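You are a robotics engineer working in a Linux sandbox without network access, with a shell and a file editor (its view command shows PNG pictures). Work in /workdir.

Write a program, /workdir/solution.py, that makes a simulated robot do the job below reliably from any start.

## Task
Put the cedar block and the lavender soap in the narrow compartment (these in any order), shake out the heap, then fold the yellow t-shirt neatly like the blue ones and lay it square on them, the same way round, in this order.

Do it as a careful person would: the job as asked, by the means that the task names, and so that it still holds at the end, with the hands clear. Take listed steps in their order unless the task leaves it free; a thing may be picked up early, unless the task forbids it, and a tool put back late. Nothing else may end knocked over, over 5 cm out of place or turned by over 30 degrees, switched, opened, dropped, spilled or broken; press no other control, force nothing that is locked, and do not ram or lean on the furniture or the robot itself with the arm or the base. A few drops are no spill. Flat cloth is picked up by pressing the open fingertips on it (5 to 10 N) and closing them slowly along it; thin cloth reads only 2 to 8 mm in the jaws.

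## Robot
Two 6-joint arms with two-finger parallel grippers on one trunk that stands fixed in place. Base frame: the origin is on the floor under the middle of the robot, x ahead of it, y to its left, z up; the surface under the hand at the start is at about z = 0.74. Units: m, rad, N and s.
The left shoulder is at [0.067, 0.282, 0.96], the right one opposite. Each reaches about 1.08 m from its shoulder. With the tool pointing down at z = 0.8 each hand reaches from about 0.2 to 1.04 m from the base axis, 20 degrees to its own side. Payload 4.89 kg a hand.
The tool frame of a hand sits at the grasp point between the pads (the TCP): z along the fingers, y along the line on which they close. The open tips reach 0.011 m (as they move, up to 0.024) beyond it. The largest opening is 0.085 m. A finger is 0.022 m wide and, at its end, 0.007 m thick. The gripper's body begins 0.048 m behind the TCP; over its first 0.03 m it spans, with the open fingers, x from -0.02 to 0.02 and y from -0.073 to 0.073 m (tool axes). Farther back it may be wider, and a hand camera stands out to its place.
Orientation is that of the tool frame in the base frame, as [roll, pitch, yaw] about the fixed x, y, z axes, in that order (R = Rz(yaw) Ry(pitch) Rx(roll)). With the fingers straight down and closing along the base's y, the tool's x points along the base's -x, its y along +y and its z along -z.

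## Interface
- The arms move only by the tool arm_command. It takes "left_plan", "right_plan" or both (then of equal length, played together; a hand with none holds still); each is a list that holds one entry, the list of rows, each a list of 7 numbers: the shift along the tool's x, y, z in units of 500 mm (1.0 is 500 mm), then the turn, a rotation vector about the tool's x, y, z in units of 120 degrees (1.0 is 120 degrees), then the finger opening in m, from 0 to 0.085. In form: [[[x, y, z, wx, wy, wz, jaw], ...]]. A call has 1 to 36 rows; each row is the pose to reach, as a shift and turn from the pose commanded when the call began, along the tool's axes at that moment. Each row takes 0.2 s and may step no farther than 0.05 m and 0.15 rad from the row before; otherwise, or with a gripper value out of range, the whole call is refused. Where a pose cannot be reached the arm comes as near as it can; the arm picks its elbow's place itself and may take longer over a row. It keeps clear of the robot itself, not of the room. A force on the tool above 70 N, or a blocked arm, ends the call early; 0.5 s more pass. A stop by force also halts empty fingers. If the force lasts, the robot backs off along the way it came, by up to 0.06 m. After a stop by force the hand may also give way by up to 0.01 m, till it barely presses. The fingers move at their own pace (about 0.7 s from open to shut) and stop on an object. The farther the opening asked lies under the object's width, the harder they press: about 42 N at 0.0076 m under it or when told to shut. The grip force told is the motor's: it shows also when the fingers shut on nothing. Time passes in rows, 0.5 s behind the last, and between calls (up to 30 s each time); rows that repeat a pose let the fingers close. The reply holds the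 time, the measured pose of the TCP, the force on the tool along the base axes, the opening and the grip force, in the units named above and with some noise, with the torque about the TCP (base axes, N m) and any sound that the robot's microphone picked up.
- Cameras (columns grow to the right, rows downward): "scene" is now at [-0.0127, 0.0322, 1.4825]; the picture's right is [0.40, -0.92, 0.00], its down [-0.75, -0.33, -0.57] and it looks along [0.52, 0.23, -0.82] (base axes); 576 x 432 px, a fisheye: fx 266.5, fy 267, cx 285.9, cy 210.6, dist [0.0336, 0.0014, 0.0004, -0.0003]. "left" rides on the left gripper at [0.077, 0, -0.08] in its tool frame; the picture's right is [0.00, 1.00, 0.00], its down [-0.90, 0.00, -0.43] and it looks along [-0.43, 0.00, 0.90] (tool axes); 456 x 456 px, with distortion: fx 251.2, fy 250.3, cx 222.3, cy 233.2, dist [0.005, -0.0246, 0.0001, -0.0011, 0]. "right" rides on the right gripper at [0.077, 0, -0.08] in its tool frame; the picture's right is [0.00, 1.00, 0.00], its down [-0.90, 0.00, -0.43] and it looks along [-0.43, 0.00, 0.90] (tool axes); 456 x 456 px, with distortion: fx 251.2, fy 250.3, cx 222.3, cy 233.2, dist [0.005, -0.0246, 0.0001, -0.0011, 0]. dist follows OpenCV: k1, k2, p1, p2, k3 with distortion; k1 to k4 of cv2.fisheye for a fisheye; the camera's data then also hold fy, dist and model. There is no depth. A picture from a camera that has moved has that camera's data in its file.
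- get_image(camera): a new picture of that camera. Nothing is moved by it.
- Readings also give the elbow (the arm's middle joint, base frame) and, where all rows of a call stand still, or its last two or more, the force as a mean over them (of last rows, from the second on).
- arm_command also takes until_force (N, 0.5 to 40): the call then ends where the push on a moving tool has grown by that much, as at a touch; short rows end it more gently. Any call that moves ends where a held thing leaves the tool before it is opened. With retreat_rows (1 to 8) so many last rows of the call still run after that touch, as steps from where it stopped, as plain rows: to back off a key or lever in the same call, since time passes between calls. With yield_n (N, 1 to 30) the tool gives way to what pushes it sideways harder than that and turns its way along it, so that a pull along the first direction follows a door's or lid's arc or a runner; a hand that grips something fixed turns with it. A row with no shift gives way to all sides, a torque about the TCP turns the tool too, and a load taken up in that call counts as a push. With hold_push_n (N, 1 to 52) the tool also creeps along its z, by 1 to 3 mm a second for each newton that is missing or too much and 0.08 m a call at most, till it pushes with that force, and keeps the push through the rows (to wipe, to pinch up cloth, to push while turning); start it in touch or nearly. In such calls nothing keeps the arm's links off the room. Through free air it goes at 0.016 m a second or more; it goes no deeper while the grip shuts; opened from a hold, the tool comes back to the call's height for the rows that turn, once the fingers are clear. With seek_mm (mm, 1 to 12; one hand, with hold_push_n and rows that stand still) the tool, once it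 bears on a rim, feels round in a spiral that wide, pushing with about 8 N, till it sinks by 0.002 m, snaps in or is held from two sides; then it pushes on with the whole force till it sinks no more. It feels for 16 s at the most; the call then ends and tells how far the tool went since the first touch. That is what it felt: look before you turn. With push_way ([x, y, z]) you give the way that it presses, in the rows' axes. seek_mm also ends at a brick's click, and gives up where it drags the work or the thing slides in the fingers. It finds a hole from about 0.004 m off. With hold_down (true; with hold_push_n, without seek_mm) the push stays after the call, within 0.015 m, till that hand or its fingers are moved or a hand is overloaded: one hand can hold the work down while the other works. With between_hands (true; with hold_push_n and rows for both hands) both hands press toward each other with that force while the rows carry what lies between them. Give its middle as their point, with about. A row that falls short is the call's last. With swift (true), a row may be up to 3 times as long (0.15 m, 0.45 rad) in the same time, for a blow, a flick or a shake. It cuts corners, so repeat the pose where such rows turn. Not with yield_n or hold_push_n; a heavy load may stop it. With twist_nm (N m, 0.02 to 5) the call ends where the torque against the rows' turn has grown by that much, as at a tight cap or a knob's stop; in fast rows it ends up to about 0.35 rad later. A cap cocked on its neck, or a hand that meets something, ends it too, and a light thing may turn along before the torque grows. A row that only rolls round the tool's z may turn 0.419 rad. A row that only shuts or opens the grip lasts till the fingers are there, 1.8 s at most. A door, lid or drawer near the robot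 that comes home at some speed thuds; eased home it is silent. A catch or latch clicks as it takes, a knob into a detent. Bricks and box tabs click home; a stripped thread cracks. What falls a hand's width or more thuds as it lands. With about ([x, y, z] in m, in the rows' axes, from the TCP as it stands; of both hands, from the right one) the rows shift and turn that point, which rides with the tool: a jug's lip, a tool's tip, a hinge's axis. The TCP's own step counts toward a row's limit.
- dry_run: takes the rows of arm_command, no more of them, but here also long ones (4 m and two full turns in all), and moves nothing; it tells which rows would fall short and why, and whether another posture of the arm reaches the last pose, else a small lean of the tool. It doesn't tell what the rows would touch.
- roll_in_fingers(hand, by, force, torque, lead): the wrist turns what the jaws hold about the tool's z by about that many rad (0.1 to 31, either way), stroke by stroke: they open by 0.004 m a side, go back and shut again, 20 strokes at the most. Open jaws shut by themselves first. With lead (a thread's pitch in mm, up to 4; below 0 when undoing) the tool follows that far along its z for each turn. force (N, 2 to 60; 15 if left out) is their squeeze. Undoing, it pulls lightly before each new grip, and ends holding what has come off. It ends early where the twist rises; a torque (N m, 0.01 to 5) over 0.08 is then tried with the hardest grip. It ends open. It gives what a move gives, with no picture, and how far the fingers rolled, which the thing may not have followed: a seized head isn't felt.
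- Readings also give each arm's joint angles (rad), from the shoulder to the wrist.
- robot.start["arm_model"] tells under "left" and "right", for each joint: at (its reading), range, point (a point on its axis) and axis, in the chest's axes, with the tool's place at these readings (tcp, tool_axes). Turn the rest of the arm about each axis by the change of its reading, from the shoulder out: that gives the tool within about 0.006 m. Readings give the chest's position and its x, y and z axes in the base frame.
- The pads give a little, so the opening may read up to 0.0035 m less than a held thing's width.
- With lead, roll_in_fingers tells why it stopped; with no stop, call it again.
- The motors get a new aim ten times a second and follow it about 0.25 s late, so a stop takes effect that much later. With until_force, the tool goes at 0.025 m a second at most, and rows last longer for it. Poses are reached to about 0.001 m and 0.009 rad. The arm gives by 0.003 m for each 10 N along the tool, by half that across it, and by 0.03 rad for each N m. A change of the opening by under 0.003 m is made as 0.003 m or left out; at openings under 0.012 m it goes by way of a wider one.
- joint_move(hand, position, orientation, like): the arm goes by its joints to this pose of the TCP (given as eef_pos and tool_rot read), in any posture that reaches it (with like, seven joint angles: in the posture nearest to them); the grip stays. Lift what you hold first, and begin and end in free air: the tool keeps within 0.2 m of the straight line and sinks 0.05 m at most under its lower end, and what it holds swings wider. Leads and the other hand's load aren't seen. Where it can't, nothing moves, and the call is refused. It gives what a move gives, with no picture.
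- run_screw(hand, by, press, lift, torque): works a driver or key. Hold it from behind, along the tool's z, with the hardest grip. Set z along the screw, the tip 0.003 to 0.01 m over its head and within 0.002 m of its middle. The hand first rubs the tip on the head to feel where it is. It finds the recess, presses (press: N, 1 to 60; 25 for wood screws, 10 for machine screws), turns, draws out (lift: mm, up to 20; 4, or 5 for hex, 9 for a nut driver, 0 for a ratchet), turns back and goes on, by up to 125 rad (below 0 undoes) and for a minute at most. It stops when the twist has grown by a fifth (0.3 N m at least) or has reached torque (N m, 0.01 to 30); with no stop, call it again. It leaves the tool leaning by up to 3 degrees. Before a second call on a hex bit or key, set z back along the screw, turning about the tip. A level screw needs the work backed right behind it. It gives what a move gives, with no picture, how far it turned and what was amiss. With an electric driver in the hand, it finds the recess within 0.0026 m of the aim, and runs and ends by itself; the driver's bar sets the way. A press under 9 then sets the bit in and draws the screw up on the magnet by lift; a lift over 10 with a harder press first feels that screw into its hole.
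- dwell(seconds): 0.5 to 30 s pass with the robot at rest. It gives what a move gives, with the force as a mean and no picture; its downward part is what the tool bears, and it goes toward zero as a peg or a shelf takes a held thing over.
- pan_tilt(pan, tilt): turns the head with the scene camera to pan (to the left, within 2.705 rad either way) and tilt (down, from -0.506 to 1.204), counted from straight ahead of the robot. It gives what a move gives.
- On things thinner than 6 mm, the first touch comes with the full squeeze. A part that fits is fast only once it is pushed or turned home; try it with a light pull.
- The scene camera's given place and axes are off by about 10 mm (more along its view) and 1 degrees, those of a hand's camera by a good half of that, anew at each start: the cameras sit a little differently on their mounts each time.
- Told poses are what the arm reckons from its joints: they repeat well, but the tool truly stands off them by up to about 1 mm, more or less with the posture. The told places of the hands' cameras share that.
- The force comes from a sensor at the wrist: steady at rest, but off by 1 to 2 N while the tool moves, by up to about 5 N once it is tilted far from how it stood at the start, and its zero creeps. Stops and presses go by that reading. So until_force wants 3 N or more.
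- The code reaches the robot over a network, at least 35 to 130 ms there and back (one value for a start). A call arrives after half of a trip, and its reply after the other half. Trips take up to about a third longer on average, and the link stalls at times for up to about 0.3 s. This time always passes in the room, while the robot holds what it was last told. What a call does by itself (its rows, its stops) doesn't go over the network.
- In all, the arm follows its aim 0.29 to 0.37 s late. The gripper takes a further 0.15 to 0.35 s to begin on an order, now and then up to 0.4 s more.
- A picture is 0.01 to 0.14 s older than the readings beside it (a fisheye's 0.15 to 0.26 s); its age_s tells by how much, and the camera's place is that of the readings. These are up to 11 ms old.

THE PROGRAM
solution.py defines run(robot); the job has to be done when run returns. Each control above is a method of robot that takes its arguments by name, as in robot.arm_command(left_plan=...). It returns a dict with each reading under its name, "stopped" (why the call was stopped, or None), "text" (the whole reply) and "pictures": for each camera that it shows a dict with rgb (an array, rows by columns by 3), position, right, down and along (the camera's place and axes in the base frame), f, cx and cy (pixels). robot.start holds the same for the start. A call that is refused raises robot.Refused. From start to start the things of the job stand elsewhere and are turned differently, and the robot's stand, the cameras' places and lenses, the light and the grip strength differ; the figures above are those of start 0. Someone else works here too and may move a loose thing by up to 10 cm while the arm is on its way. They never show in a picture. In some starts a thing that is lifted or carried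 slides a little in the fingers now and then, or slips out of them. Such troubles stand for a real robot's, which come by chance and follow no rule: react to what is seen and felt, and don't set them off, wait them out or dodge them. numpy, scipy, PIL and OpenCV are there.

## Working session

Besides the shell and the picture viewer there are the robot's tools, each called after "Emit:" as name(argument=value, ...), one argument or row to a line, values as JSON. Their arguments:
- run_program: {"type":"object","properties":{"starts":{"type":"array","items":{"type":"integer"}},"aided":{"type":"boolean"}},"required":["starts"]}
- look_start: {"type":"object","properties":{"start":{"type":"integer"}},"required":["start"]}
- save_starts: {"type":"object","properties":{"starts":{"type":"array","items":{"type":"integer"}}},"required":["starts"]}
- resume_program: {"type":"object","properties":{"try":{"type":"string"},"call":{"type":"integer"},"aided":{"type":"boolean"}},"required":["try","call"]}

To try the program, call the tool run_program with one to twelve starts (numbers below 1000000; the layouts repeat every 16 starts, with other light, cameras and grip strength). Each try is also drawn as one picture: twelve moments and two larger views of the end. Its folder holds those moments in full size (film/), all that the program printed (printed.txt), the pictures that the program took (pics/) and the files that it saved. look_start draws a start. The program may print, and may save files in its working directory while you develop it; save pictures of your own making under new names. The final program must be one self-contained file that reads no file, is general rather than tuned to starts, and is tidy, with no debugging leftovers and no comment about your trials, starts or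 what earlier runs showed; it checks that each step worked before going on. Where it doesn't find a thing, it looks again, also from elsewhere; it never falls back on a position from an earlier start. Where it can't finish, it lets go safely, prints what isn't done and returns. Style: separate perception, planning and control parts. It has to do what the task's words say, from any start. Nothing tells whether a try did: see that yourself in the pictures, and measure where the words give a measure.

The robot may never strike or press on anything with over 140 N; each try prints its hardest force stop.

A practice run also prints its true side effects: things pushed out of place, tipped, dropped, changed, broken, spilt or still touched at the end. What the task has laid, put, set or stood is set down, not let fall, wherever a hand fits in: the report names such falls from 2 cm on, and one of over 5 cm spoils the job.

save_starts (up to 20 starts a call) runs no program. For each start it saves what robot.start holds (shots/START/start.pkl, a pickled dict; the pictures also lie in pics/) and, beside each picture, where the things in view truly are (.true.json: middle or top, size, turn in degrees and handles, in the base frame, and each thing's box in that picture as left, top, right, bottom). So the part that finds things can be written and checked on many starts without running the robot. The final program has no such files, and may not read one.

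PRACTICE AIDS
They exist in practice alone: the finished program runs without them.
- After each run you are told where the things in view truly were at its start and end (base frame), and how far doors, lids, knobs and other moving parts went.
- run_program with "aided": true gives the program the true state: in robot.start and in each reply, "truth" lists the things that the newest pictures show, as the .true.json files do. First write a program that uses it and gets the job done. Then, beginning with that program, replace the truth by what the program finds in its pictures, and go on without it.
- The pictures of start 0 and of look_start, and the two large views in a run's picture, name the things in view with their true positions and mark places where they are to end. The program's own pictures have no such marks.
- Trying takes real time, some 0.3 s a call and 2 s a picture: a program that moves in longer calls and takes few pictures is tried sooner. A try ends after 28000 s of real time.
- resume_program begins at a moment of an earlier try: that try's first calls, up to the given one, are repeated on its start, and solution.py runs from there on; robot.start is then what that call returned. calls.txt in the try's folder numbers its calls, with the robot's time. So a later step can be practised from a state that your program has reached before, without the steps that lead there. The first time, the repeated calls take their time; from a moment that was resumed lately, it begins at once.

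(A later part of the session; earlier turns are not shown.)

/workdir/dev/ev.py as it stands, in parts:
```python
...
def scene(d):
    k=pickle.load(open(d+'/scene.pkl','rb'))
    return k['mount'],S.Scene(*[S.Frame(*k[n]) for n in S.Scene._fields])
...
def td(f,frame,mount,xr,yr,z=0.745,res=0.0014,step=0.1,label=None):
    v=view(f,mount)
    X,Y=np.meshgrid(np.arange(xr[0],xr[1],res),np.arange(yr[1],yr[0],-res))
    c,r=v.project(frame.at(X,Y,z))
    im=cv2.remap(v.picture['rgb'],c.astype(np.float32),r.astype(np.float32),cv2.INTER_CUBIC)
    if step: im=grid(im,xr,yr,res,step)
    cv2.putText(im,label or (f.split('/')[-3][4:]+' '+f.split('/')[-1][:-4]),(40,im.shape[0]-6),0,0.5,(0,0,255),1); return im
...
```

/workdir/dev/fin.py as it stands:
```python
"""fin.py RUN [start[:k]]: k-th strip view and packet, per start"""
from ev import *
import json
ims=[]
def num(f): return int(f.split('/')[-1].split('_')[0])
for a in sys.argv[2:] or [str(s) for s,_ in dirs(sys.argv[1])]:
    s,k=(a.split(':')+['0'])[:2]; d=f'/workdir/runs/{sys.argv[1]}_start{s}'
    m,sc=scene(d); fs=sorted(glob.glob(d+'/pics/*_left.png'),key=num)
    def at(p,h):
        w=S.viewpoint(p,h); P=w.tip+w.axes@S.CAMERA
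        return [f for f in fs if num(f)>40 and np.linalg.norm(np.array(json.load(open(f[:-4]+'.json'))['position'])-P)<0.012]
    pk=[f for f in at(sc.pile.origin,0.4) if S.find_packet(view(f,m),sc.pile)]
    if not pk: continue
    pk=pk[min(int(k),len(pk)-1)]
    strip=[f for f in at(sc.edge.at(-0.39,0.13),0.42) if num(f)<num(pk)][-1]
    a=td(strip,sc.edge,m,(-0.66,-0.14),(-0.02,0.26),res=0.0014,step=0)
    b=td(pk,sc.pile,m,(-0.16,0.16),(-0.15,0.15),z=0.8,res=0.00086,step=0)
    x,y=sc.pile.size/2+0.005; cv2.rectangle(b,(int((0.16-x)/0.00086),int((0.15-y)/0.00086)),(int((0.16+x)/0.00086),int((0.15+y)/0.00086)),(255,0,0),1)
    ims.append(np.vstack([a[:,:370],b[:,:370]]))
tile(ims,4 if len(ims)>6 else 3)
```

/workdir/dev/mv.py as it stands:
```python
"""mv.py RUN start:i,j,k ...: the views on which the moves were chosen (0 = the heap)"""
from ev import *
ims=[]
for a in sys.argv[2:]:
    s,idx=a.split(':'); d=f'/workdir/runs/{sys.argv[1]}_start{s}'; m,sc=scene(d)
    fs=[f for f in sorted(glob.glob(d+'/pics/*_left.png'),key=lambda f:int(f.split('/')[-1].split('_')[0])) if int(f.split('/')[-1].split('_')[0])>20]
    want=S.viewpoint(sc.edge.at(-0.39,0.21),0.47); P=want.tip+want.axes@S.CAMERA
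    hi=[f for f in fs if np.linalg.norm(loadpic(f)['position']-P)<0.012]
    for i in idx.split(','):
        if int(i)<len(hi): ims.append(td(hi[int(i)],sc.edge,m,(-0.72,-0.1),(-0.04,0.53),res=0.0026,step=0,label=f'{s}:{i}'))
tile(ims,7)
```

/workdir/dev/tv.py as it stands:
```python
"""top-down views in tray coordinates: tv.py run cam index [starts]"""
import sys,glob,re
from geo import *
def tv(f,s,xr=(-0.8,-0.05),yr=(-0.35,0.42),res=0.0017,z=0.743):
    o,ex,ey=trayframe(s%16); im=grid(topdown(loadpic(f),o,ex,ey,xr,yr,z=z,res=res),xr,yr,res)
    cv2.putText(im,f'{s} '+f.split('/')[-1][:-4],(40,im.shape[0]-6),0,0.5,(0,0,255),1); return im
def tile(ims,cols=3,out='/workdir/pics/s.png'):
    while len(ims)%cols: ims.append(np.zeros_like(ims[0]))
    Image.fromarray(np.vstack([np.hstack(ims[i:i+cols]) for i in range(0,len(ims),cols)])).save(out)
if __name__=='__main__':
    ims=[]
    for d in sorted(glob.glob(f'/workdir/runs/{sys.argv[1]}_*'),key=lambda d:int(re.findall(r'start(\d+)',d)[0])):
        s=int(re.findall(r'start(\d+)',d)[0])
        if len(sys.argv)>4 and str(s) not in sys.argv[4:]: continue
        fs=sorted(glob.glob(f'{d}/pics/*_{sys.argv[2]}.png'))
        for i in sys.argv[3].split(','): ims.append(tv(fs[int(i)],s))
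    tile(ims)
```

Emit:
run_program(
  starts=[160,161,162,163,164,165,166,167,168,169,170,173],
  aided=false,
)

```text
start 160: the program ran to its end; ended at 294 s after 132 calls; force stops 0; side effects: none; picture: runs/021_start160/film.png
truly, at the start (base frame, m): cedar block middle [0.618, 0.112, 0.75], turned 67.0 degrees; narrow compartment top [0.392, -0.103, 0.745], turned -132.0 degrees; lavender soap middle [0.545, 0.067, 0.75], turned 77.0 degrees; yellow t-shirt middle [0.794, 0.017, 0.772], its own corners (two of the hem, then the upper outer ends) [[0.736, 0.072, 0.741], [0.792, 0.024, 0.741], [0.755, -0.087, 0.741], [0.812, 0.11, 0.741]], the middle of its top edge [0.834, -0.06, 0.745], 21% lying open; folded blue t-shirt middle [0.514, -0.209, 0.776], turned -131.0 degrees; folded blue t-shirt middle [0.52, -0.217, 0.755], turned -132.0 degrees; wardrobe tray middle [0.493, -0.192, 0.755], turned -132.0 degrees; battery pack middle [1.007, -0.419, 0.807], turned -42.0 degrees
truly, at the end (base frame, m): cedar block middle [0.357, -0.143, 0.755], turned 48.0 degrees; narrow compartment top [0.392, -0.103, 0.745], turned -132.0 degrees; lavender soap middle [0.424, -0.068, 0.755], turned 49.0 degrees; yellow t-shirt middle [0.506, -0.213, 0.801], its own corners (two of the hem, then the upper outer ends) [[0.567, -0.242, 0.794], [0.55, -0.272, 0.794], [0.532, -0.294, 0.8], [0.575, -0.208, 0.799]], the middle of its top edge [0.58, -0.278, 0.788], 26% lying open
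truly, parts that move: cordless stapler trigger slides from 0 (shut) to 7 (open) mm: -0 at the start, -0 to -0 on the way, -0 at the end
Trying again: stopped in row 14 (left hand): the held thing left the tool; the commanded pose is now the measured one
moves ends side
Edges [-0.086  0.1   -0.108  0.118] pile [0.179 0.216]
Done.

start 161: the program ran to its end; ended at 422 s after 179 calls; force stops 0; side effects: none; picture: runs/021_start161/film.png
truly, at the start (base frame, m): cedar block middle [0.611, 0.071, 0.75], turned -70.0 degrees; narrow compartment top [0.366, -0.137, 0.745], turned -136.0 degrees; lavender soap middle [0.49, 0.037, 0.75], turned 25.0 degrees; yellow t-shirt middle [0.725, -0.038, 0.772], its own corners (two of the hem, then the upper outer ends) [[0.666, 0.014, 0.741], [0.723, -0.031, 0.741], [0.69, -0.143, 0.741], [0.74, 0.055, 0.741]], the middle of its top edge [0.768, -0.114, 0.745], 20% lying open; folded blue t-shirt middle [0.479, -0.252, 0.776], turned -136.0 degrees; folded blue t-shirt middle [0.48, -0.262, 0.755], turned -137.0 degrees; wardrobe tray middle [0.459, -0.234, 0.755], turned -136.0 degrees; battery pack middle [0.972, -0.454, 0.807], turned -42.0 degrees
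truly, at the end (base frame, m): cedar block middle [0.404, -0.097, 0.755], turned -136.0 degrees; narrow compartment top [0.366, -0.137, 0.745], turned -136.0 degrees; lavender soap middle [0.326, -0.174, 0.755], turned 44.0 degrees; yellow t-shirt middle [0.47, -0.249, 0.801], its own corners (two of the hem, then the upper outer ends) [[0.537, -0.293, 0.799], [0.507, -0.323, 0.796], [0.475, -0.318, 0.804], [0.545, -0.218, 0.804]], the middle of its top edge [0.546, -0.317, 0.788], 27% lying open; folded blue t-shirt middle [0.479, -0.252, 0.776], turned -136.0 degrees; folded blue t-shirt middle [0.48, -0.262, 0.755], turned -137.0 degrees
truly, parts that move: cordless stapler trigger slides from 0 (shut) to 7 (open) mm: -0 at the start, -0 to -0 on the way, -0 at the end
Trying again: the lavender soap has moved
moves ends side stroke side stroke side
Edges [-0.082  0.094 -0.112  0.11 ] pile [0.18  0.217]
Done.

start 162: the program ran to its end; ended at 1520 s after 591 calls; force stops 0; side effects: none; picture: runs/021_start162/film.png
truly, at the start (base frame, m): cedar block middle [0.54, 0.027, 0.75], turned 78.0 degrees; narrow compartment top [0.357, -0.138, 0.745], turned -135.0 degrees; lavender soap middle [0.449, 0.035, 0.75], turned -147.0 degrees; yellow t-shirt middle [0.727, -0.077, 0.772], its own corners (two of the hem, then the upper outer ends) [[0.655, -0.044, 0.741], [0.723, -0.07, 0.741], [0.724, -0.187, 0.741], [0.714, 0.017, 0.741]], the middle of its top edge [0.79, -0.136, 0.745], 21% lying open; folded blue t-shirt middle [0.473, -0.251, 0.776], turned -134.0 degrees; folded blue t-shirt middle [0.475, -0.26, 0.755], turned -136.0 degrees; wardrobe tray middle [0.453, -0.233, 0.755], turned -135.0 degrees
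truly, at the end (base frame, m): cedar block middle [0.395, -0.097, 0.755], turned 45.0 degrees; narrow compartment top [0.357, -0.138, 0.745], turned -135.0 degrees; lavender soap middle [0.319, -0.177, 0.755], turned -135.0 degrees; yellow t-shirt middle [0.687, 0.04, 0.745], its own corners (two of the hem, then the upper outer ends) [[0.753, 0.295, 0.743], [0.946, 0.067, 0.751], [0.767, -0.179, 0.76], [0.508, 0.029, 0.741]], the middle of its top edge [0.632, -0.003, 0.755], 77% lying open; folded blue t-shirt middle [0.473, -0.251, 0.776], turned -134.0 degrees; folded blue t-shirt middle [0.475, -0.26, 0.755], turned -136.0 degrees; wardrobe tray middle [0.453, -0.233, 0.755], turned -135.0 degrees
truly, parts that move: cordless stapler trigger slides from 0 (shut) to 7 (open) mm: -0 at the start, -0 to -0 on the way, -0 at the end
moves ends side stroke stroke
Trying again: the right hand holds no cloth
Edges [-0.116  0.116 -0.118  0.114] pile [0.18  0.216]
Trying again: the folded shirt sticks out by 0.021 m
Trying again: the right hand holds no cloth
Trying again: stopped in row 17 (right hand): the held thing left the tool; the commanded pose is now the measured one
Trying again: the shirt does not come to lie flat
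Trying again: there is no time to begin with the shirt again
Trying again: there is no time to begin with the shirt again
Stopped: there is no time to begin with the shirt again. Not done: shake out the t-shirt, fold it and lay it square on the pile; take the hands away

start 163: the program ran to its end; ended at 345 s after 151 calls; force stops 0; side effects: none; picture: runs/021_start163/film.png
truly, at the start (base frame, m): cedar block middle [0.67, 0.174, 0.75], turned -63.0 degrees; narrow compartment top [0.472, -0.02, 0.745], turned -138.0 degrees; lavender soap middle [0.629, 0.1, 0.75], turned -24.0 degrees; yellow t-shirt middle [0.858, 0.056, 0.772], its own corners (two of the hem, then the upper outer ends) [[0.782, 0.081, 0.741], [0.853, 0.061, 0.741], [0.867, -0.054, 0.741], [0.835, 0.147, 0.741]], the middle of its top edge [0.927, 0.004, 0.745], 21% lying open; folded blue t-shirt middle [0.582, -0.139, 0.776], turned -137.0 degrees; folded blue t-shirt middle [0.582, -0.149, 0.755], turned -139.0 degrees; wardrobe tray middle [0.563, -0.12, 0.755], turned -138.0 degrees
truly, at the end (base frame, m): cedar block middle [0.514, 0.018, 0.755], turned -138.0 degrees; narrow compartment top [0.472, -0.02, 0.745], turned -138.0 degrees; lavender soap middle [0.432, -0.056, 0.755], turned 43.0 degrees; yellow t-shirt middle [0.58, -0.134, 0.801], its own corners (two of the hem, then the upper outer ends) [[0.642, -0.162, 0.796], [0.613, -0.202, 0.794], [0.586, -0.208, 0.804], [0.624, -0.159, 0.796]], the middle of its top edge [0.648, -0.207, 0.788], 28% lying open
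Trying again: stopped in row 12 (left hand): the held thing left the tool; the commanded pose is now the measured one
moves ends side stroke
Edges [-0.098  0.092 -0.112  0.116] pile [0.179 0.217]
Done.

start 164: the program ran to its end; ended at 354 s after 152 calls; force stops 0; side effects: none; picture: runs/021_start164/film.png
truly, at the start (base frame, m): cedar block middle [0.781, 0.162, 0.75], turned -173.0 degrees; narrow compartment top [0.539, -0.03, 0.745], turned -134.0 degrees; lavender soap middle [0.656, 0.116, 0.75], turned -107.0 degrees; yellow t-shirt middle [0.897, 0.095, 0.772], its own corners (two of the hem, then the upper outer ends) [[0.847, 0.156, 0.741], [0.896, 0.103, 0.741], [0.847, -0.003, 0.741], [0.927, 0.185, 0.741]], the middle of its top edge [0.929, 0.014, 0.745], 21% lying open; folded blue t-shirt middle [0.656, -0.142, 0.776], turned -134.0 degrees; folded blue t-shirt middle [0.659, -0.151, 0.755], turned -135.0 degrees; wardrobe tray middle [0.636, -0.125, 0.755], turned -134.0 degrees
truly, at the end (base frame, m): cedar block middle [0.578, 0.011, 0.755], turned -134.0 degrees; narrow compartment top [0.539, -0.03, 0.745], turned -134.0 degrees; lavender soap middle [0.501, -0.069, 0.755], turned -134.0 degrees; yellow t-shirt middle [0.649, -0.139, 0.8], its own corners (two of the hem, then the upper outer ends) [[0.7, -0.177, 0.795], [0.686, -0.192, 0.794], [0.673, -0.202, 0.798], [0.696, -0.147, 0.802]], the middle of its top edge [0.727, -0.218, 0.794], 27% lying open
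moves ends side stroke side
Edges [-0.086  0.094 -0.112  0.12 ] pile [0.18  0.217]
Done.

start 165: the program ran to its end; ended at 305 s after 139 calls; force stops 0; side effects: none; picture: runs/021_start165/film.png
truly, at the start (base frame, m): cedar block middle [0.637, 0.164, 0.75], turned 113.0 degrees; narrow compartment top [0.428, -0.067, 0.745], turned -135.0 degrees; lavender soap middle [0.589, 0.05, 0.75], turned -176.0 degrees; yellow t-shirt middle [0.819, 0.003, 0.772], its own corners (two of the hem, then the upper outer ends) [[0.776, 0.07, 0.741], [0.818, 0.011, 0.741], [0.757, -0.088, 0.741], [0.859, 0.089, 0.741]], the middle of its top edge [0.84, -0.081, 0.745], 21% lying open; folded blue t-shirt middle [0.543, -0.18, 0.776], turned -134.0 degrees; folded blue t-shirt middle [0.546, -0.189, 0.755], turned -136.0 degrees; wardrobe tray middle [0.523, -0.163, 0.755], turned -135.0 degrees
truly, at the end (base frame, m): cedar block middle [0.466, -0.027, 0.755], turned 45.0 degrees; narrow compartment top [0.428, -0.067, 0.745], turned -135.0 degrees; lavender soap middle [0.387, -0.104, 0.755], turned -135.0 degrees; yellow t-shirt middle [0.542, -0.173, 0.8], its own corners (two of the hem, then the upper outer ends) [[0.628, -0.187, 0.795], [0.574, -0.245, 0.795], [0.517, -0.234, 0.805], [0.583, -0.169, 0.798]], the middle of its top edge [0.62, -0.259, 0.788], 28% lying open
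Trying again: the lavender soap has moved
moves ends side
Edges [-0.098  0.088 -0.11   0.112] pile [0.18  0.217]
Done.

start 166: the program ran to its end; ended at 325 s after 149 calls; force stops 0; side effects: none; picture: runs/021_start166/film.png
truly, at the start (base frame, m): cedar block middle [0.724, 0.251, 0.75], turned -46.0 degrees; narrow compartment top [0.479, 0.038, 0.745], turned -133.0 degrees; lavender soap middle [0.649, 0.198, 0.75], turned 57.0 degrees; yellow t-shirt middle [0.884, 0.127, 0.772], its own corners (two of the hem, then the upper outer ends) [[0.848, 0.198, 0.741], [0.884, 0.134, 0.741], [0.813, 0.042, 0.741], [0.933, 0.208, 0.741]], the middle of its top edge [0.896, 0.041, 0.745], 21% lying open; folded blue t-shirt middle [0.597, -0.072, 0.776], turned -133.0 degrees; folded blue t-shirt middle [0.602, -0.081, 0.755], turned -134.0 degrees; wardrobe tray middle [0.577, -0.055, 0.755], turned -133.0 degrees
truly, at the end (base frame, m): cedar block middle [0.516, 0.079, 0.755], turned -132.0 degrees; narrow compartment top [0.479, 0.038, 0.745], turned -133.0 degrees; lavender soap middle [0.44, -0.001, 0.755], turned 47.0 degrees; yellow t-shirt middle [0.594, -0.071, 0.802], its own corners (two of the hem, then the upper outer ends) [[0.664, -0.094, 0.795], [0.627, -0.141, 0.796], [0.609, -0.102, 0.802], [0.658, -0.067, 0.803]], the middle of its top edge [0.676, -0.152, 0.788], 29% lying open
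Trying again: the fingers did not close on the cedar block alone
moves ends side stroke
Edges [-0.094  0.096 -0.108  0.122] pile [0.18  0.217]
Done.

start 167: the program ran to its end; ended at 297 s after 138 calls; force stops 0; side effects: none; picture: runs/021_start167/film.png
truly, at the start (base frame, m): cedar block middle [0.658, 0.112, 0.75], turned -138.0 degrees; narrow compartment top [0.474, -0.116, 0.745], turned -136.0 degrees; lavender soap middle [0.56, 0.048, 0.75], turned 157.0 degrees; yellow t-shirt middle [0.84, -0.05, 0.772], its own corners (two of the hem, then the upper outer ends) [[0.797, 0.016, 0.741], [0.839, -0.043, 0.741], [0.778, -0.142, 0.741], [0.88, 0.035, 0.741]], the middle of its top edge [0.861, -0.134, 0.745], 21% lying open; folded blue t-shirt middle [0.589, -0.23, 0.776], turned -135.0 degrees; wardrobe tray middle [0.569, -0.212, 0.755], turned -136.0 degrees; folded blue t-shirt middle [0.591, -0.239, 0.755], turned -136.0 degrees
truly, at the end (base frame, m): cedar block middle [0.514, -0.078, 0.755], turned -135.0 degrees; narrow compartment top [0.474, -0.116, 0.745], turned -136.0 degrees; lavender soap middle [0.435, -0.155, 0.755], turned -136.0 degrees; yellow t-shirt middle [0.578, -0.233, 0.801], its own corners (two of the hem, then the upper outer ends) [[0.64, -0.253, 0.794], [0.612, -0.293, 0.796], [0.56, -0.307, 0.8], [0.635, -0.241, 0.804]], the middle of its top edge [0.652, -0.308, 0.788], 28% lying open
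moves ends side stroke
Edges [-0.094  0.102 -0.11   0.118] pile [0.178 0.217]
Done.

start 168: the program ran to its end; ended at 312 s after 140 calls; force stops 0; side effects: none; picture: runs/021_start168/film.png
truly, at the start (base frame, m): cedar block middle [0.68, 0.296, 0.75], turned 78.0 degrees; narrow compartment top [0.462, 0.085, 0.745], turned -139.0 degrees; lavender soap middle [0.593, 0.216, 0.75], turned 6.0 degrees; yellow t-shirt middle [0.792, 0.139, 0.772], its own corners (two of the hem, then the upper outer ends) [[0.737, 0.197, 0.741], [0.79, 0.146, 0.741], [0.748, 0.037, 0.741], [0.815, 0.23, 0.741]], the middle of its top edge [0.828, 0.06, 0.745], 21% lying open; folded blue t-shirt middle [0.569, -0.036, 0.776], turned -138.0 degrees; folded blue t-shirt middle [0.569, -0.046, 0.755], turned -139.0 degrees; wardrobe tray middle [0.55, -0.017, 0.755], turned -139.0 degrees
truly, at the end (base frame, m): cedar block middle [0.503, 0.121, 0.755], turned 41.0 degrees; narrow compartment top [0.462, 0.085, 0.745], turned -139.0 degrees; lavender soap middle [0.42, 0.048, 0.755], turned 41.0 degrees; yellow t-shirt middle [0.561, -0.033, 0.803], its own corners (two of the hem, then the upper outer ends) [[0.62, -0.045, 0.794], [0.579, -0.099, 0.796], [0.567, -0.107, 0.792], [0.629, -0.029, 0.8]], the middle of its top edge [0.636, -0.114, 0.788], 26% lying open
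moves ends side stroke
Edges [-0.09   0.094 -0.114  0.108] pile [0.179 0.216]
Done.

start 169: the program ran to its end; ended at 353 s after 152 calls; force stops 0; side effects: none; picture: runs/021_start169/film.png
truly, at the start (base frame, m): cedar block middle [0.69, 0.293, 0.75], turned 8.0 degrees; narrow compartment top [0.472, 0.056, 0.745], turned -137.0 degrees; lavender soap middle [0.592, 0.23, 0.75], turned 159.0 degrees; yellow t-shirt middle [0.837, 0.136, 0.772], its own corners (two of the hem, then the upper outer ends) [[0.769, 0.177, 0.741], [0.834, 0.142, 0.741], [0.822, 0.026, 0.741], [0.836, 0.23, 0.741]], the middle of its top edge [0.893, 0.069, 0.745], 21% lying open; folded blue t-shirt middle [0.583, -0.061, 0.776], turned -137.0 degrees; folded blue t-shirt middle [0.584, -0.071, 0.755], turned -138.0 degrees; wardrobe tray middle [0.564, -0.043, 0.755], turned -137.0 degrees
truly, at the end (base frame, m): cedar block middle [0.513, 0.094, 0.755], turned 43.0 degrees; narrow compartment top [0.472, 0.056, 0.745], turned -137.0 degrees; lavender soap middle [0.432, 0.019, 0.755], turned -137.0 degrees; yellow t-shirt middle [0.576, -0.062, 0.801], its own corners (two of the hem, then the upper outer ends) [[0.635, -0.098, 0.802], [0.616, -0.125, 0.799], [0.612, -0.081, 0.804], [0.582, -0.093, 0.809]], the middle of its top edge [0.647, -0.146, 0.788], 27% lying open
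moves ends side stroke side
Edges [-0.084  0.092 -0.116  0.118] pile [0.179 0.218]
Done.

start 170: the program ran to its end; ended at 319 s after 144 calls; force stops 0; side effects: none; picture: runs/021_start170/film.png
truly, at the start (base frame, m): cedar block middle [0.574, 0.211, 0.75], turned -140.0 degrees; narrow compartment top [0.392, -0.032, 0.745], turned -135.0 degrees; lavender soap middle [0.521, 0.105, 0.75], turned -100.0 degrees; yellow t-shirt middle [0.773, 0.071, 0.772], its own corners (two of the hem, then the upper outer ends) [[0.74, 0.143, 0.741], [0.774, 0.079, 0.741], [0.7, -0.011, 0.741], [0.825, 0.151, 0.741]], the middle of its top edge [0.783, -0.015, 0.745], 21% lying open; folded blue t-shirt middle [0.508, -0.145, 0.776], turned -134.0 degrees; folded blue t-shirt middle [0.51, -0.153, 0.755], turned -136.0 degrees; wardrobe tray middle [0.488, -0.127, 0.755], turned -135.0 degrees; battery pack middle [1.007, -0.348, 0.807], turned -42.0 degrees
truly, at the end (base frame, m): cedar block middle [0.432, 0.008, 0.755], turned -135.0 degrees; narrow compartment top [0.392, -0.032, 0.745], turned -135.0 degrees; lavender soap middle [0.354, -0.071, 0.755], turned -135.0 degrees; yellow t-shirt middle [0.497, -0.139, 0.802], its own corners (two of the hem, then the upper outer ends) [[0.568, -0.17, 0.795], [0.531, -0.212, 0.798], [0.493, -0.208, 0.801], [0.524, -0.143, 0.808]], the middle of its top edge [0.567, -0.217, 0.788], 27% lying open
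truly, parts that move: cordless stapler trigger slides from 0 (shut) to 7 (open) mm: -0 at the start, -0 to -0 on the way, -0 at the end
Trying again: the cedar block has moved
moves ends side stroke
Edges [-0.09   0.092 -0.118  0.108] pile [0.18  0.216]
Done.

start 173: the program ran to its end; ended at 327 s after 151 calls; force stops 0; side effects: none; picture: runs/021_start173/film.png
truly, at the start (base frame, m): cedar block middle [0.709, 0.156, 0.75], turned 170.0 degrees; narrow compartment top [0.534, -0.032, 0.745], turned -135.0 degrees; lavender soap middle [0.656, 0.097, 0.75], turned 45.0 degrees; yellow t-shirt middle [0.91, 0.015, 0.772], its own corners (two of the hem, then the upper outer ends) [[0.865, 0.08, 0.741], [0.91, 0.023, 0.741], [0.852, -0.079, 0.741], [0.948, 0.102, 0.741]], the middle of its top edge [0.935, -0.068, 0.745], 21% lying open; folded blue t-shirt middle [0.649, -0.145, 0.776], turned -134.0 degrees; wardrobe tray middle [0.629, -0.127, 0.755], turned -135.0 degrees; folded blue t-shirt middle [0.652, -0.153, 0.755], turned -136.0 degrees
truly, at the end (base frame, m): cedar block middle [0.574, 0.008, 0.755], turned -136.0 degrees; narrow compartment top [0.534, -0.032, 0.745], turned -135.0 degrees; lavender soap middle [0.495, -0.069, 0.755], turned -135.0 degrees; yellow t-shirt middle [0.649, -0.143, 0.8], its own corners (two of the hem, then the upper outer ends) [[0.738, -0.141, 0.799], [0.684, -0.205, 0.801], [0.63, -0.221, 0.798], [0.712, -0.144, 0.795]], the middle of its top edge [0.725, -0.226, 0.788], 30% lying open
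moves ends side stroke
Edges [-0.102  0.098 -0.104  0.124] pile [0.18  0.216]
Done.
```

```bash
cd /workdir/dev; python fin.py 021; grep "MOVE\|PRINT" ../runs/021_start162/log.txt | cut -c1-150
```

```text
   MOVE ends
   MOVE side area 0.090 len 0.286 short 0.129 0.133 hem True front True neck False
   MOVE stroke area 0.121 len 0.385 short 0.050 0.033 hem True front False neck False
   MOVE stroke area 0.127 len 0.407 short 0.019 0.018 hem True front False neck False
   MOVE None area 0.128 len 0.414 short 0.011 0.014 hem True front False neck True
PRINT Trying again: the right hand holds no cloth
PRINT Edges [-0.116  0.116 -0.118  0.114] pile [0.18  0.216]
PRINT Trying again: the folded shirt sticks out by 0.021 m
   MOVE ends
   MOVE side area 0.121 len 0.373 short 0.047 0.037 hem True front False neck False
   MOVE stroke area 0.134 len 0.418 short 0.031 -0.003 hem True front False neck False
   MOVE side area 0.136 len 0.431 short 0.010 -0.008 hem True front False neck False
   MOVE stroke area 0.134 len 0.422 short 0.028 -0.006 hem True front False neck False
   MOVE side area 0.137 len 0.432 short 0.011 -0.011 hem True front False neck False
   MOVE stroke area 0.135 len 0.421 short 0.029 -0.007 hem True front False neck False
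   MOVE ends area 0.138 len 0.431 short 0.011 -0.008 hem True front False neck False
   MOVE side area 0.104 len 0.315 short 0.099 0.102 hem True front False neck False
   MOVE stroke area 0.107 len 0.330 short 0.098 0.085 hem True front False neck False
   MOVE stroke area 0.109 len 0.330 short 0.083 0.081 hem True front False neck False
   MOVE stroke area 0.109 len 0.331 short 0.083 0.080 hem True front False neck False
   MOVE side area 0.108 len 0.331 short 0.085 0.081 hem True front False neck False
   MOVE stroke area 0.113 len 0.344 short 0.081 0.064 hem True front False neck False
   MOVE stroke area 0.115 len 0.352 short 0.064 0.060 hem True front False neck False
   MOVE stroke area 0.116 len 0.353 short 0.064 0.059 hem True front False neck False
   MOVE side area 0.116 len 0.354 short 0.061 0.058 hem True front False neck False
   MOVE stroke area 0.121 len 0.370 short 0.071 0.045 hem True front False neck False
   MOVE stroke area 0.122 len 0.380 short 0.060 0.040 hem True front False neck False
   MOVE stroke area 0.122 len 0.379 short 0.059 0.038 hem True front False neck False
   MOVE ends area 0.123 len 0.380 short 0.059 0.038 hem True front False neck False
   MOVE side area 0.100 len 0.314 short 0.113 0.108 hem True front False neck False
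   MOVE side area 0.106 len 0.321 short 0.104 0.088 hem True front False neck False
PRINT Trying again: the right hand holds no cloth
   MOVE side area 0.107 len 0.322 short 0.101 0.087 hem True front False neck False
   MOVE side area 0.091 len 0.285 short 0.145 0.127 hem True front False neck False
   MOVE stroke area 0.083 len 0.331 short 0.148 0.165 hem True front False neck False
   MOVE ends area 0.086 len 0.329 short 0.134 0.138 hem True front False neck False
   MOVE side area 0.086 len 0.288 short 0.135 0.160 hem True front False neck False
PRINT Trying again: stopped in row 17 (right hand): the held thing left the tool; the commanded pose is now the measured one
   MOVE ends area 0.053 len 0.200 short 0.265 0.255 hem False front False neck False
   MOVE ends area 0.102 len 0.326 short 0.113 0.067 hem True front True neck False
   MOVE ends area 0.104 len 0.347 short 0.099 0.084 hem False front False neck False
   MOVE side area 0.108 len 0.347 short 0.079 0.081 hem True front False neck False
   MOVE stroke area 0.107 len 0.368 short 0.058 0.090 hem True front False neck False
   MOVE stroke area 0.110 len 0.365 short 0.055 0.066 hem True front False neck False
   MOVE side area 0.115 len 0.368 short 0.049 0.048 hem True front False neck False
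   MOVE stroke area 0.111 len 0.376 short 0.052 0.070 hem True front False neck False
PRINT Trying again: the shirt does not come to lie flat
PRINT Trying again: there is no time to begin with the shirt again
PRINT Trying again: there is no time to begin with the shirt again
PRINT Stopped: there is no time to begin with the shirt again. Not done: shake out the t-shirt, fold it and lay it square on the pile; take the hands 
```

View /workdir/pics/s.png

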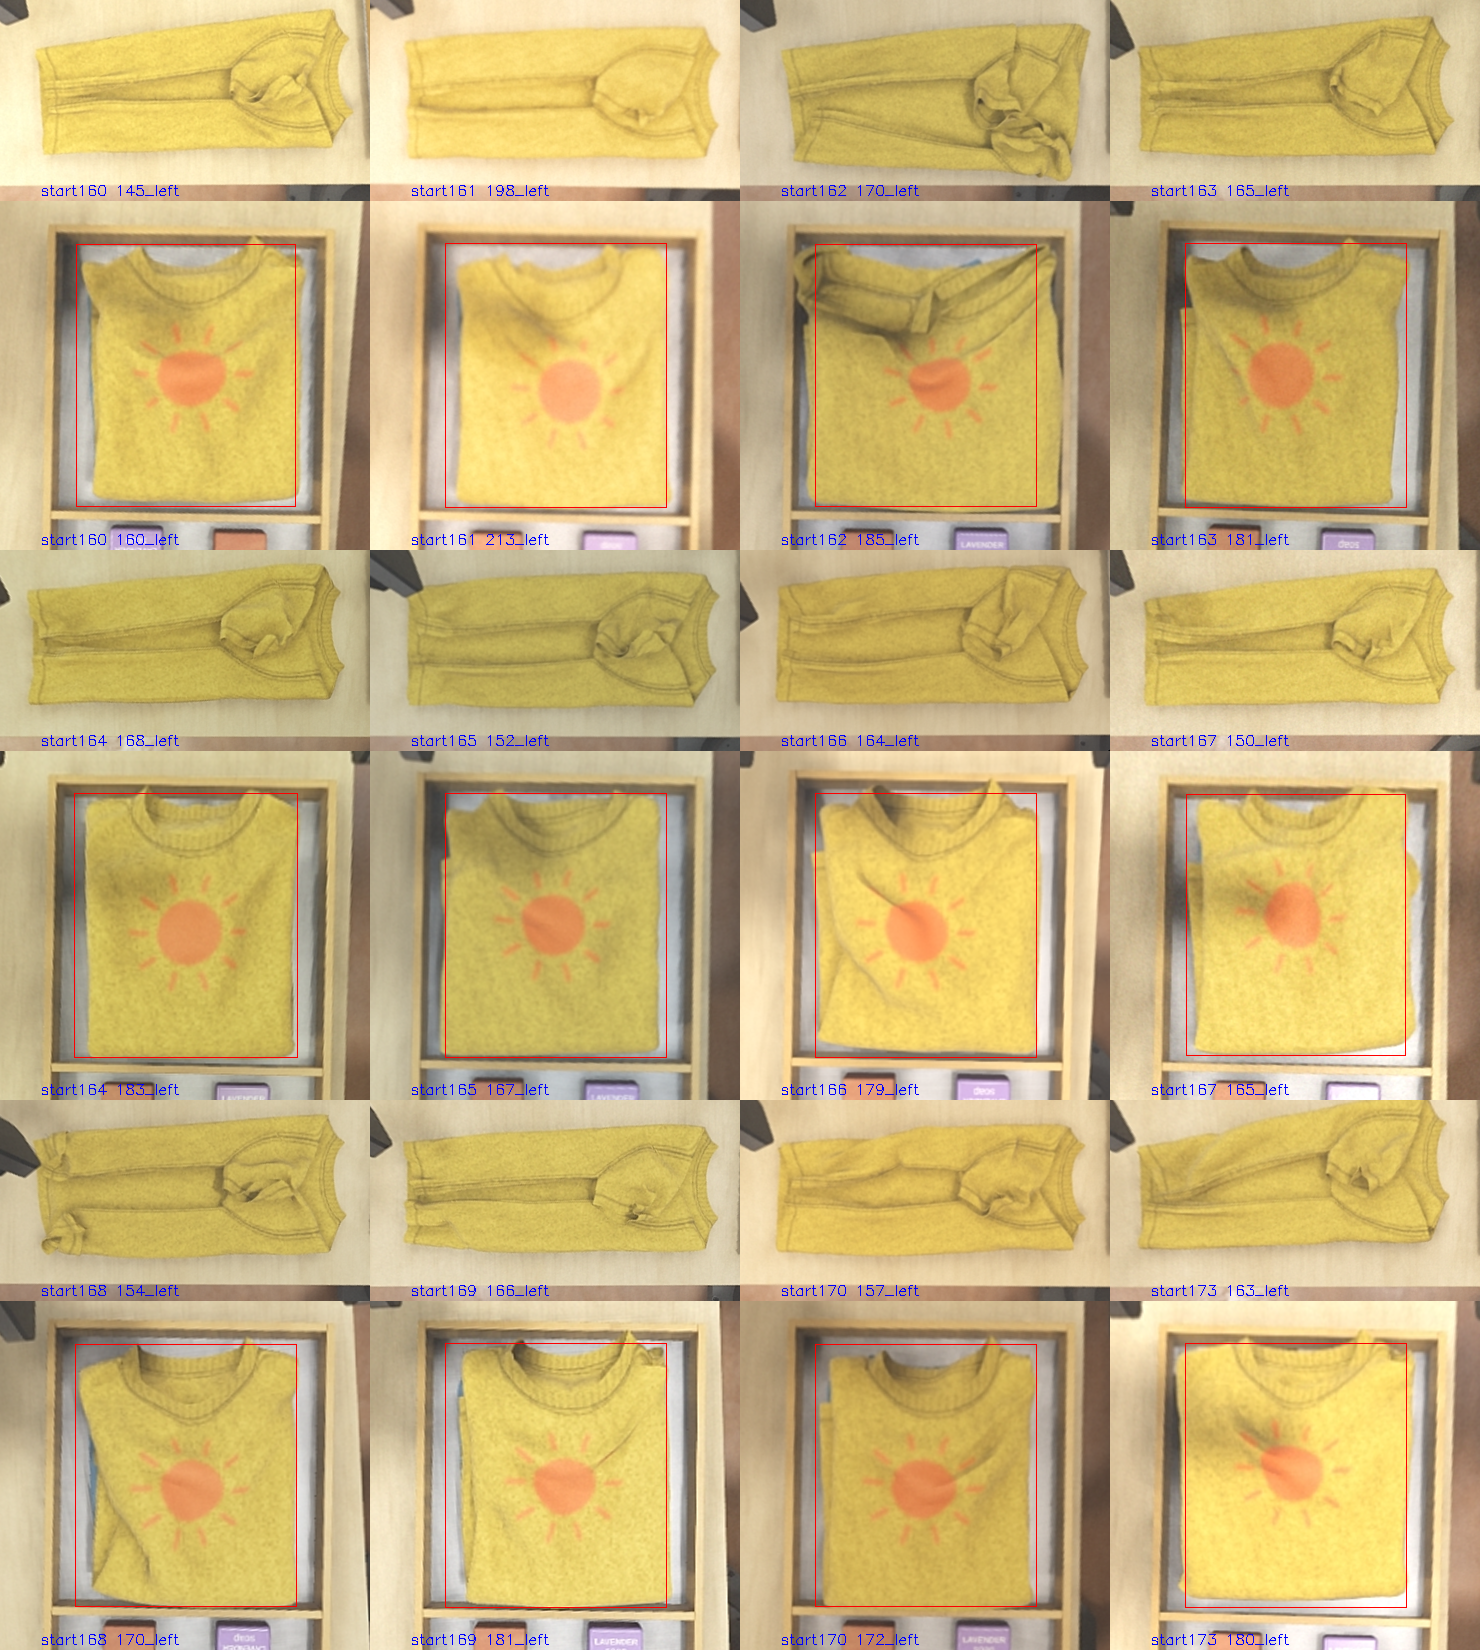

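```bash
cd /workdir/dev; python mv.py 021 162:$(seq -s, 0 40)
```

```text
(no output)
```

View /workdir/pics/s.png

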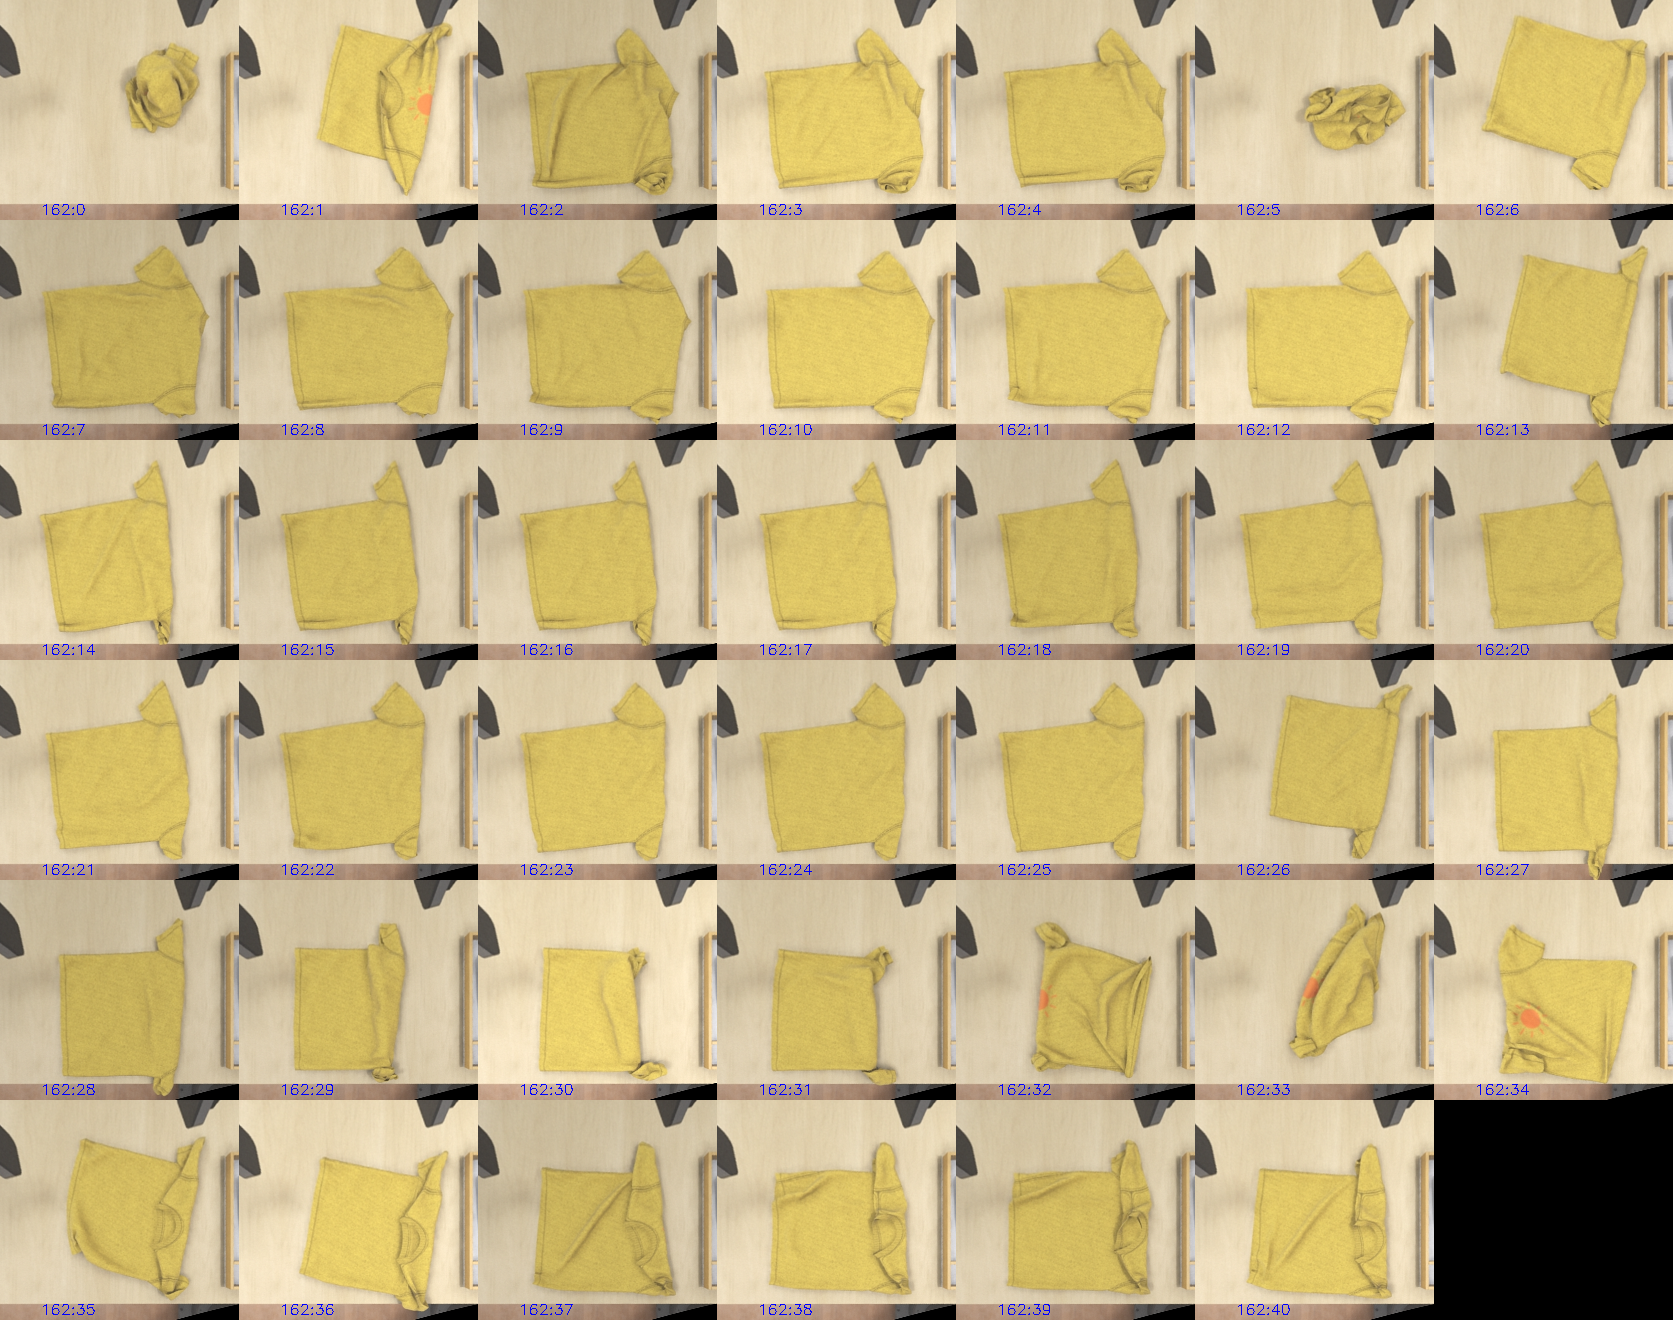

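```bash
cd /workdir/dev; python - <<'E'
from ev import *
d='/workdir/runs/021_start162'; m,sc=scene(d)
def num(f): return int(f.split('/')[-1].split('_')[0])
fs=[f for f in sorted(glob.glob(d+'/pics/*_left.png'),key=num) if 95<num(f)<172]
tile([td(f,sc.edge,m,(-0.66,-0.12),(-0.06,0.46),res=0.0014,step=0) for f in fs],4)
E
grep -n "" ../runs/021_start162/log.txt | sed -n '/MOVE None/,/Edges/p' | grep -v ROOM | cut -c1-200 | head -40
```

```text
79:   MOVE None area 0.128 len 0.414 short 0.011 0.014 hem True front False neck True
80:t=203.2 real=1234 see_shirt n=1 {} l:[0.727 0.048 1.065] F[ 0. -0. -0.] gap 0.0847 r:[ 0.441 -0.62   0.98 ] F[1. 0. 0.] gap 0.0032  
81:   OUTLINE fold_side hem [-0.557  0.003] ang 7.3 len 0.414 area 0.1277 neck [0.405 0.175] [ 0.042  0.043  0.04   0.039  0.036  0.034  0.017 -0.01  -0.011  0.039] [0.341 0.34  0.337 0.338 0.338 0.33
82:   OUTLINE fold_side hem [-0.582  0.193] ang 4.9 len 0.411 area 0.1277 neck [0.405 0.   ] [-0.148 -0.145 -0.147 -0.148 -0.147 -0.148 -0.148 -0.186 -0.191 -0.152] [0.15  0.151 0.151 0.152 0.154 0.15
83:   PINCH left [-0.54  0.06] twist -0.00 tilt 0.00 right [-0.24   0.051] twist -0.00 tilt 0.00
84:t=209.2 real=1243 fold_side n=16 {} l:[0.748 0.28  0.858] F[ 0. -0.  0.] gap 0.0397 r:[0.488 0.032 0.859] F[ 0. -1. -0.] gap 0.0403  
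85:t=210.7 real=1248 fold_side n=4 {} l:[0.726 0.257 0.748] F[0. 0. 0.] gap 0.0397 r:[0.508 0.053 0.747] F[ 0. -0.  1.] gap 0.0403  
86:t=212.7 real=1265 fold_side n=6 {'hold_push_n': 7} l:[0.727 0.257 0.74 ] F[0. 1. 7.] gap 0.0400 r:[0.508 0.053 0.741] F[-0. -0.  6.] gap 0.0409  
87:t=215.1 real=1300 fold_side n=1 {'hold_push_n': 7} l:[0.727 0.257 0.742] F[0. 0. 8.] gap 0.0029 r:[0.509 0.053 0.742] F[ 2. -1.  6.] gap 0.0049  
88:t=216.8 real=1324 fold_side n=5 {} l:[0.681 0.318 0.755] F[ 0. -0. -0.] gap 0.0029 r:[0.454 0.124 0.755] F[ 1. -0. -0.] gap 0.0049  
89:t=219.2 real=1353 fold_side n=8 {} l:[0.739 0.262 0.756] F[ 1.  0. -1.] gap 0.0029 r:[0.52  0.059 0.764] F[-1. -1.  2.] gap 0.0043  
90:t=220.8 real=1368 fold_side n=1 {} l:[0.739 0.262 0.76 ] F[ 1.  0. -1.] gap 0.0397  
91:t=222.2 real=1381 fold_side n=3 {} l:[0.76  0.241 0.847] F[ 0.  1. -2.] gap 0.0397  
92:t=227.2 real=1439 fold_side n=20 {} l:[0.535 0.096 0.98 ] F[ 0.  0. -1.] gap 0.0847  
93:t=229.1 real=1464 fold_side n=1 {} r:[0.52  0.059 0.768] F[-0. -1.  1.] gap 0.0403  
94:t=230.4 real=1479 fold_side n=3 {} r:[0.541 0.038 0.856] F[-0. -1.  1.] gap 0.0403  
95:t=238.1 real=1489 see_shirt n=28 {} l:[0.712 0.074 1.061] F[0. 0. 0.] gap 0.0847 r:[ 0.443 -0.62   0.98 ] F[0. 0. 0.] gap 0.0403  
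96:   OUTLINE fold_side hem [-0.583  0.   ] ang 3.4 len 0.412 area 0.1090 neck False [ 0.024  0.018  0.015  0.011  0.009  0.006  0.002 -0.003 -0.013 -0.019] [0.259 0.261 0.262 0.266 0.269 0.271 0.332 
97:   OUTLINE fold_side hem [-0.589  0.101] ang 3.4 len 0.412 area 0.1090 neck False [-0.077 -0.083 -0.085 -0.09  -0.092 -0.094 -0.099 -0.103 -0.114 -0.12 ] [0.158 0.16  0.161 0.165 0.169 0.17  0.232 
98:   PINCH left [-0.567  0.248] twist -0.00 tilt 0.00 right [-0.304  0.345] twist 0.00 tilt 0.00
99:t=243.7 real=1498 fold_side n=14 {} l:[0.891 0.171 0.858] F[-0. -0.  0.] gap 0.0403 r:[ 0.75  -0.14   0.856] F[-0. -0. -0.] gap 0.0403  
100:t=246.2 real=1515 fold_side n=4 {} l:[0.878 0.144 0.747] F[-0. -0.  0.] gap 0.0403 r:[ 0.76  -0.11   0.748] F[0. 0. 0.] gap 0.0403  
101:t=248.1 real=1538 fold_side n=6 {'hold_push_n': 7} l:[0.878 0.143 0.74 ] F[-1. -0.  8.] gap 0.0409 r:[ 0.761 -0.11   0.742] F[-1. -1.  7.] gap 0.0409  
102:t=250.9 real=1582 fold_side n=1 {'hold_push_n': 7} l:[0.879 0.144 0.742] F[-1.  0.  7.] gap 0.0032 r:[ 0.761 -0.109  0.744] F[-1.  1.  7.] gap 0.0035  
103:t=252.1 real=1599 fold_side n=2 {} l:[0.865 0.156 0.754] F[ 0. -0.  0.] gap 0.0032 r:[ 0.745 -0.098  0.754] F[ 0.  0. -0.] gap 0.0035  
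104:t=254.4 real=1632 fold_side n=8 {} l:[0.806 0.209 0.756] F[-1. -1.  0.] gap 0.0032 r:[0.593 0.04  0.764] F[ 1.  1. -1.] gap 0.0032  
105:t=256.1 real=1649 fold_side n=1 {} l:[0.805 0.209 0.759] F[-1. -0.  0.] gap 0.0400  
106:t=257.5 real=1665 fold_side n=3 {} l:[0.782 0.229 0.847] F[-1. -0.  0.] gap 0.0400  
107:t=261.1 real=1707 fold_side n=13 {} l:[ 0.7   -0.056  0.984] F[ 1.  0. -0.] gap 0.0853  
108:t=262.9 real=1721 fold_side n=1 {} r:[0.592 0.04  0.768] F[ 1.  1. -1.] gap 0.0403  
110:t=264.3 real=1730 fold_side n=3 {} r:[0.57  0.06  0.855] F[ 1.  2. -2.] gap 0.0403  
111:t=272.1 real=1741 see_pile n=34 {} l:[ 0.477 -0.258  0.996] F[-0. -0. -1.] gap 0.0853 r:[ 0.439 -0.619  0.983] F[ 0.  0. -0.] gap 0.0403  
112:t=275.1 real=1747 see_shirt n=10 {} l:[0.711 0.082 1.039] F[ 0.  0. -0.] gap 0.0853 r:[ 0.441 -0.62   0.98 ] F[ 0. -0.  0.] gap 0.0403  
113:   OUTLINE lay_strip hem [-0.589  0.   ] ang 3.2 len 0.413 area 0.0742 neck False [ 0.036  0.03   0.028  0.024  0.019  0.017  0.013  0.009 -0.002 -0.006] [0.195 0.197 0.199 0.202 0.206 0.208 0.208
114:   OUTLINE lay_strip hem [-0.596  0.118] ang 1.1 len 0.410 area 0.0742 neck False [-0.08  -0.085 -0.086 -0.088 -0.091 -0.092 -0.095 -0.095 -0.106 -0.111] [0.078 0.081 0.085 0.09  0.095 0.098 0.1  
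115:t=280.8 real=1755 lay_strip n=19 {} l:[0.462 0.071 0.858] F[0. 0. 1.] gap 0.0432 r:[ 0.607 -0.112  0.856] F[-0. -1. -0.] gap 0.0432  
116:t=282.3 real=1761 lay_strip n=4 {} l:[0.481 0.048 0.747] F[ 0. -0.  1.] gap 0.0432 r:[ 0.589 -0.09   0.747] F[ 0. -0.  1.] gap 0.0432  
117:t=284.3 real=1780 lay_strip n=6 {'hold_push_n': 7} l:[0.483 0.047 0.743] F[-1.  1.  6.] gap 0.0435 r:[ 0.589 -0.089  0.742] F[ 1. -1.  6.] gap 0.0441  
118:t=286.3 real=1807 lay_strip n=1 {'hold_push_n': 7} l:[0.483 0.048 0.745] F[2. 1. 7.] gap 0.0035 r:[ 0.59  -0.089  0.744] F[2. 1. 6.] gap 0.0000  
119:PRINT Trying again: the right hand holds no cloth
```

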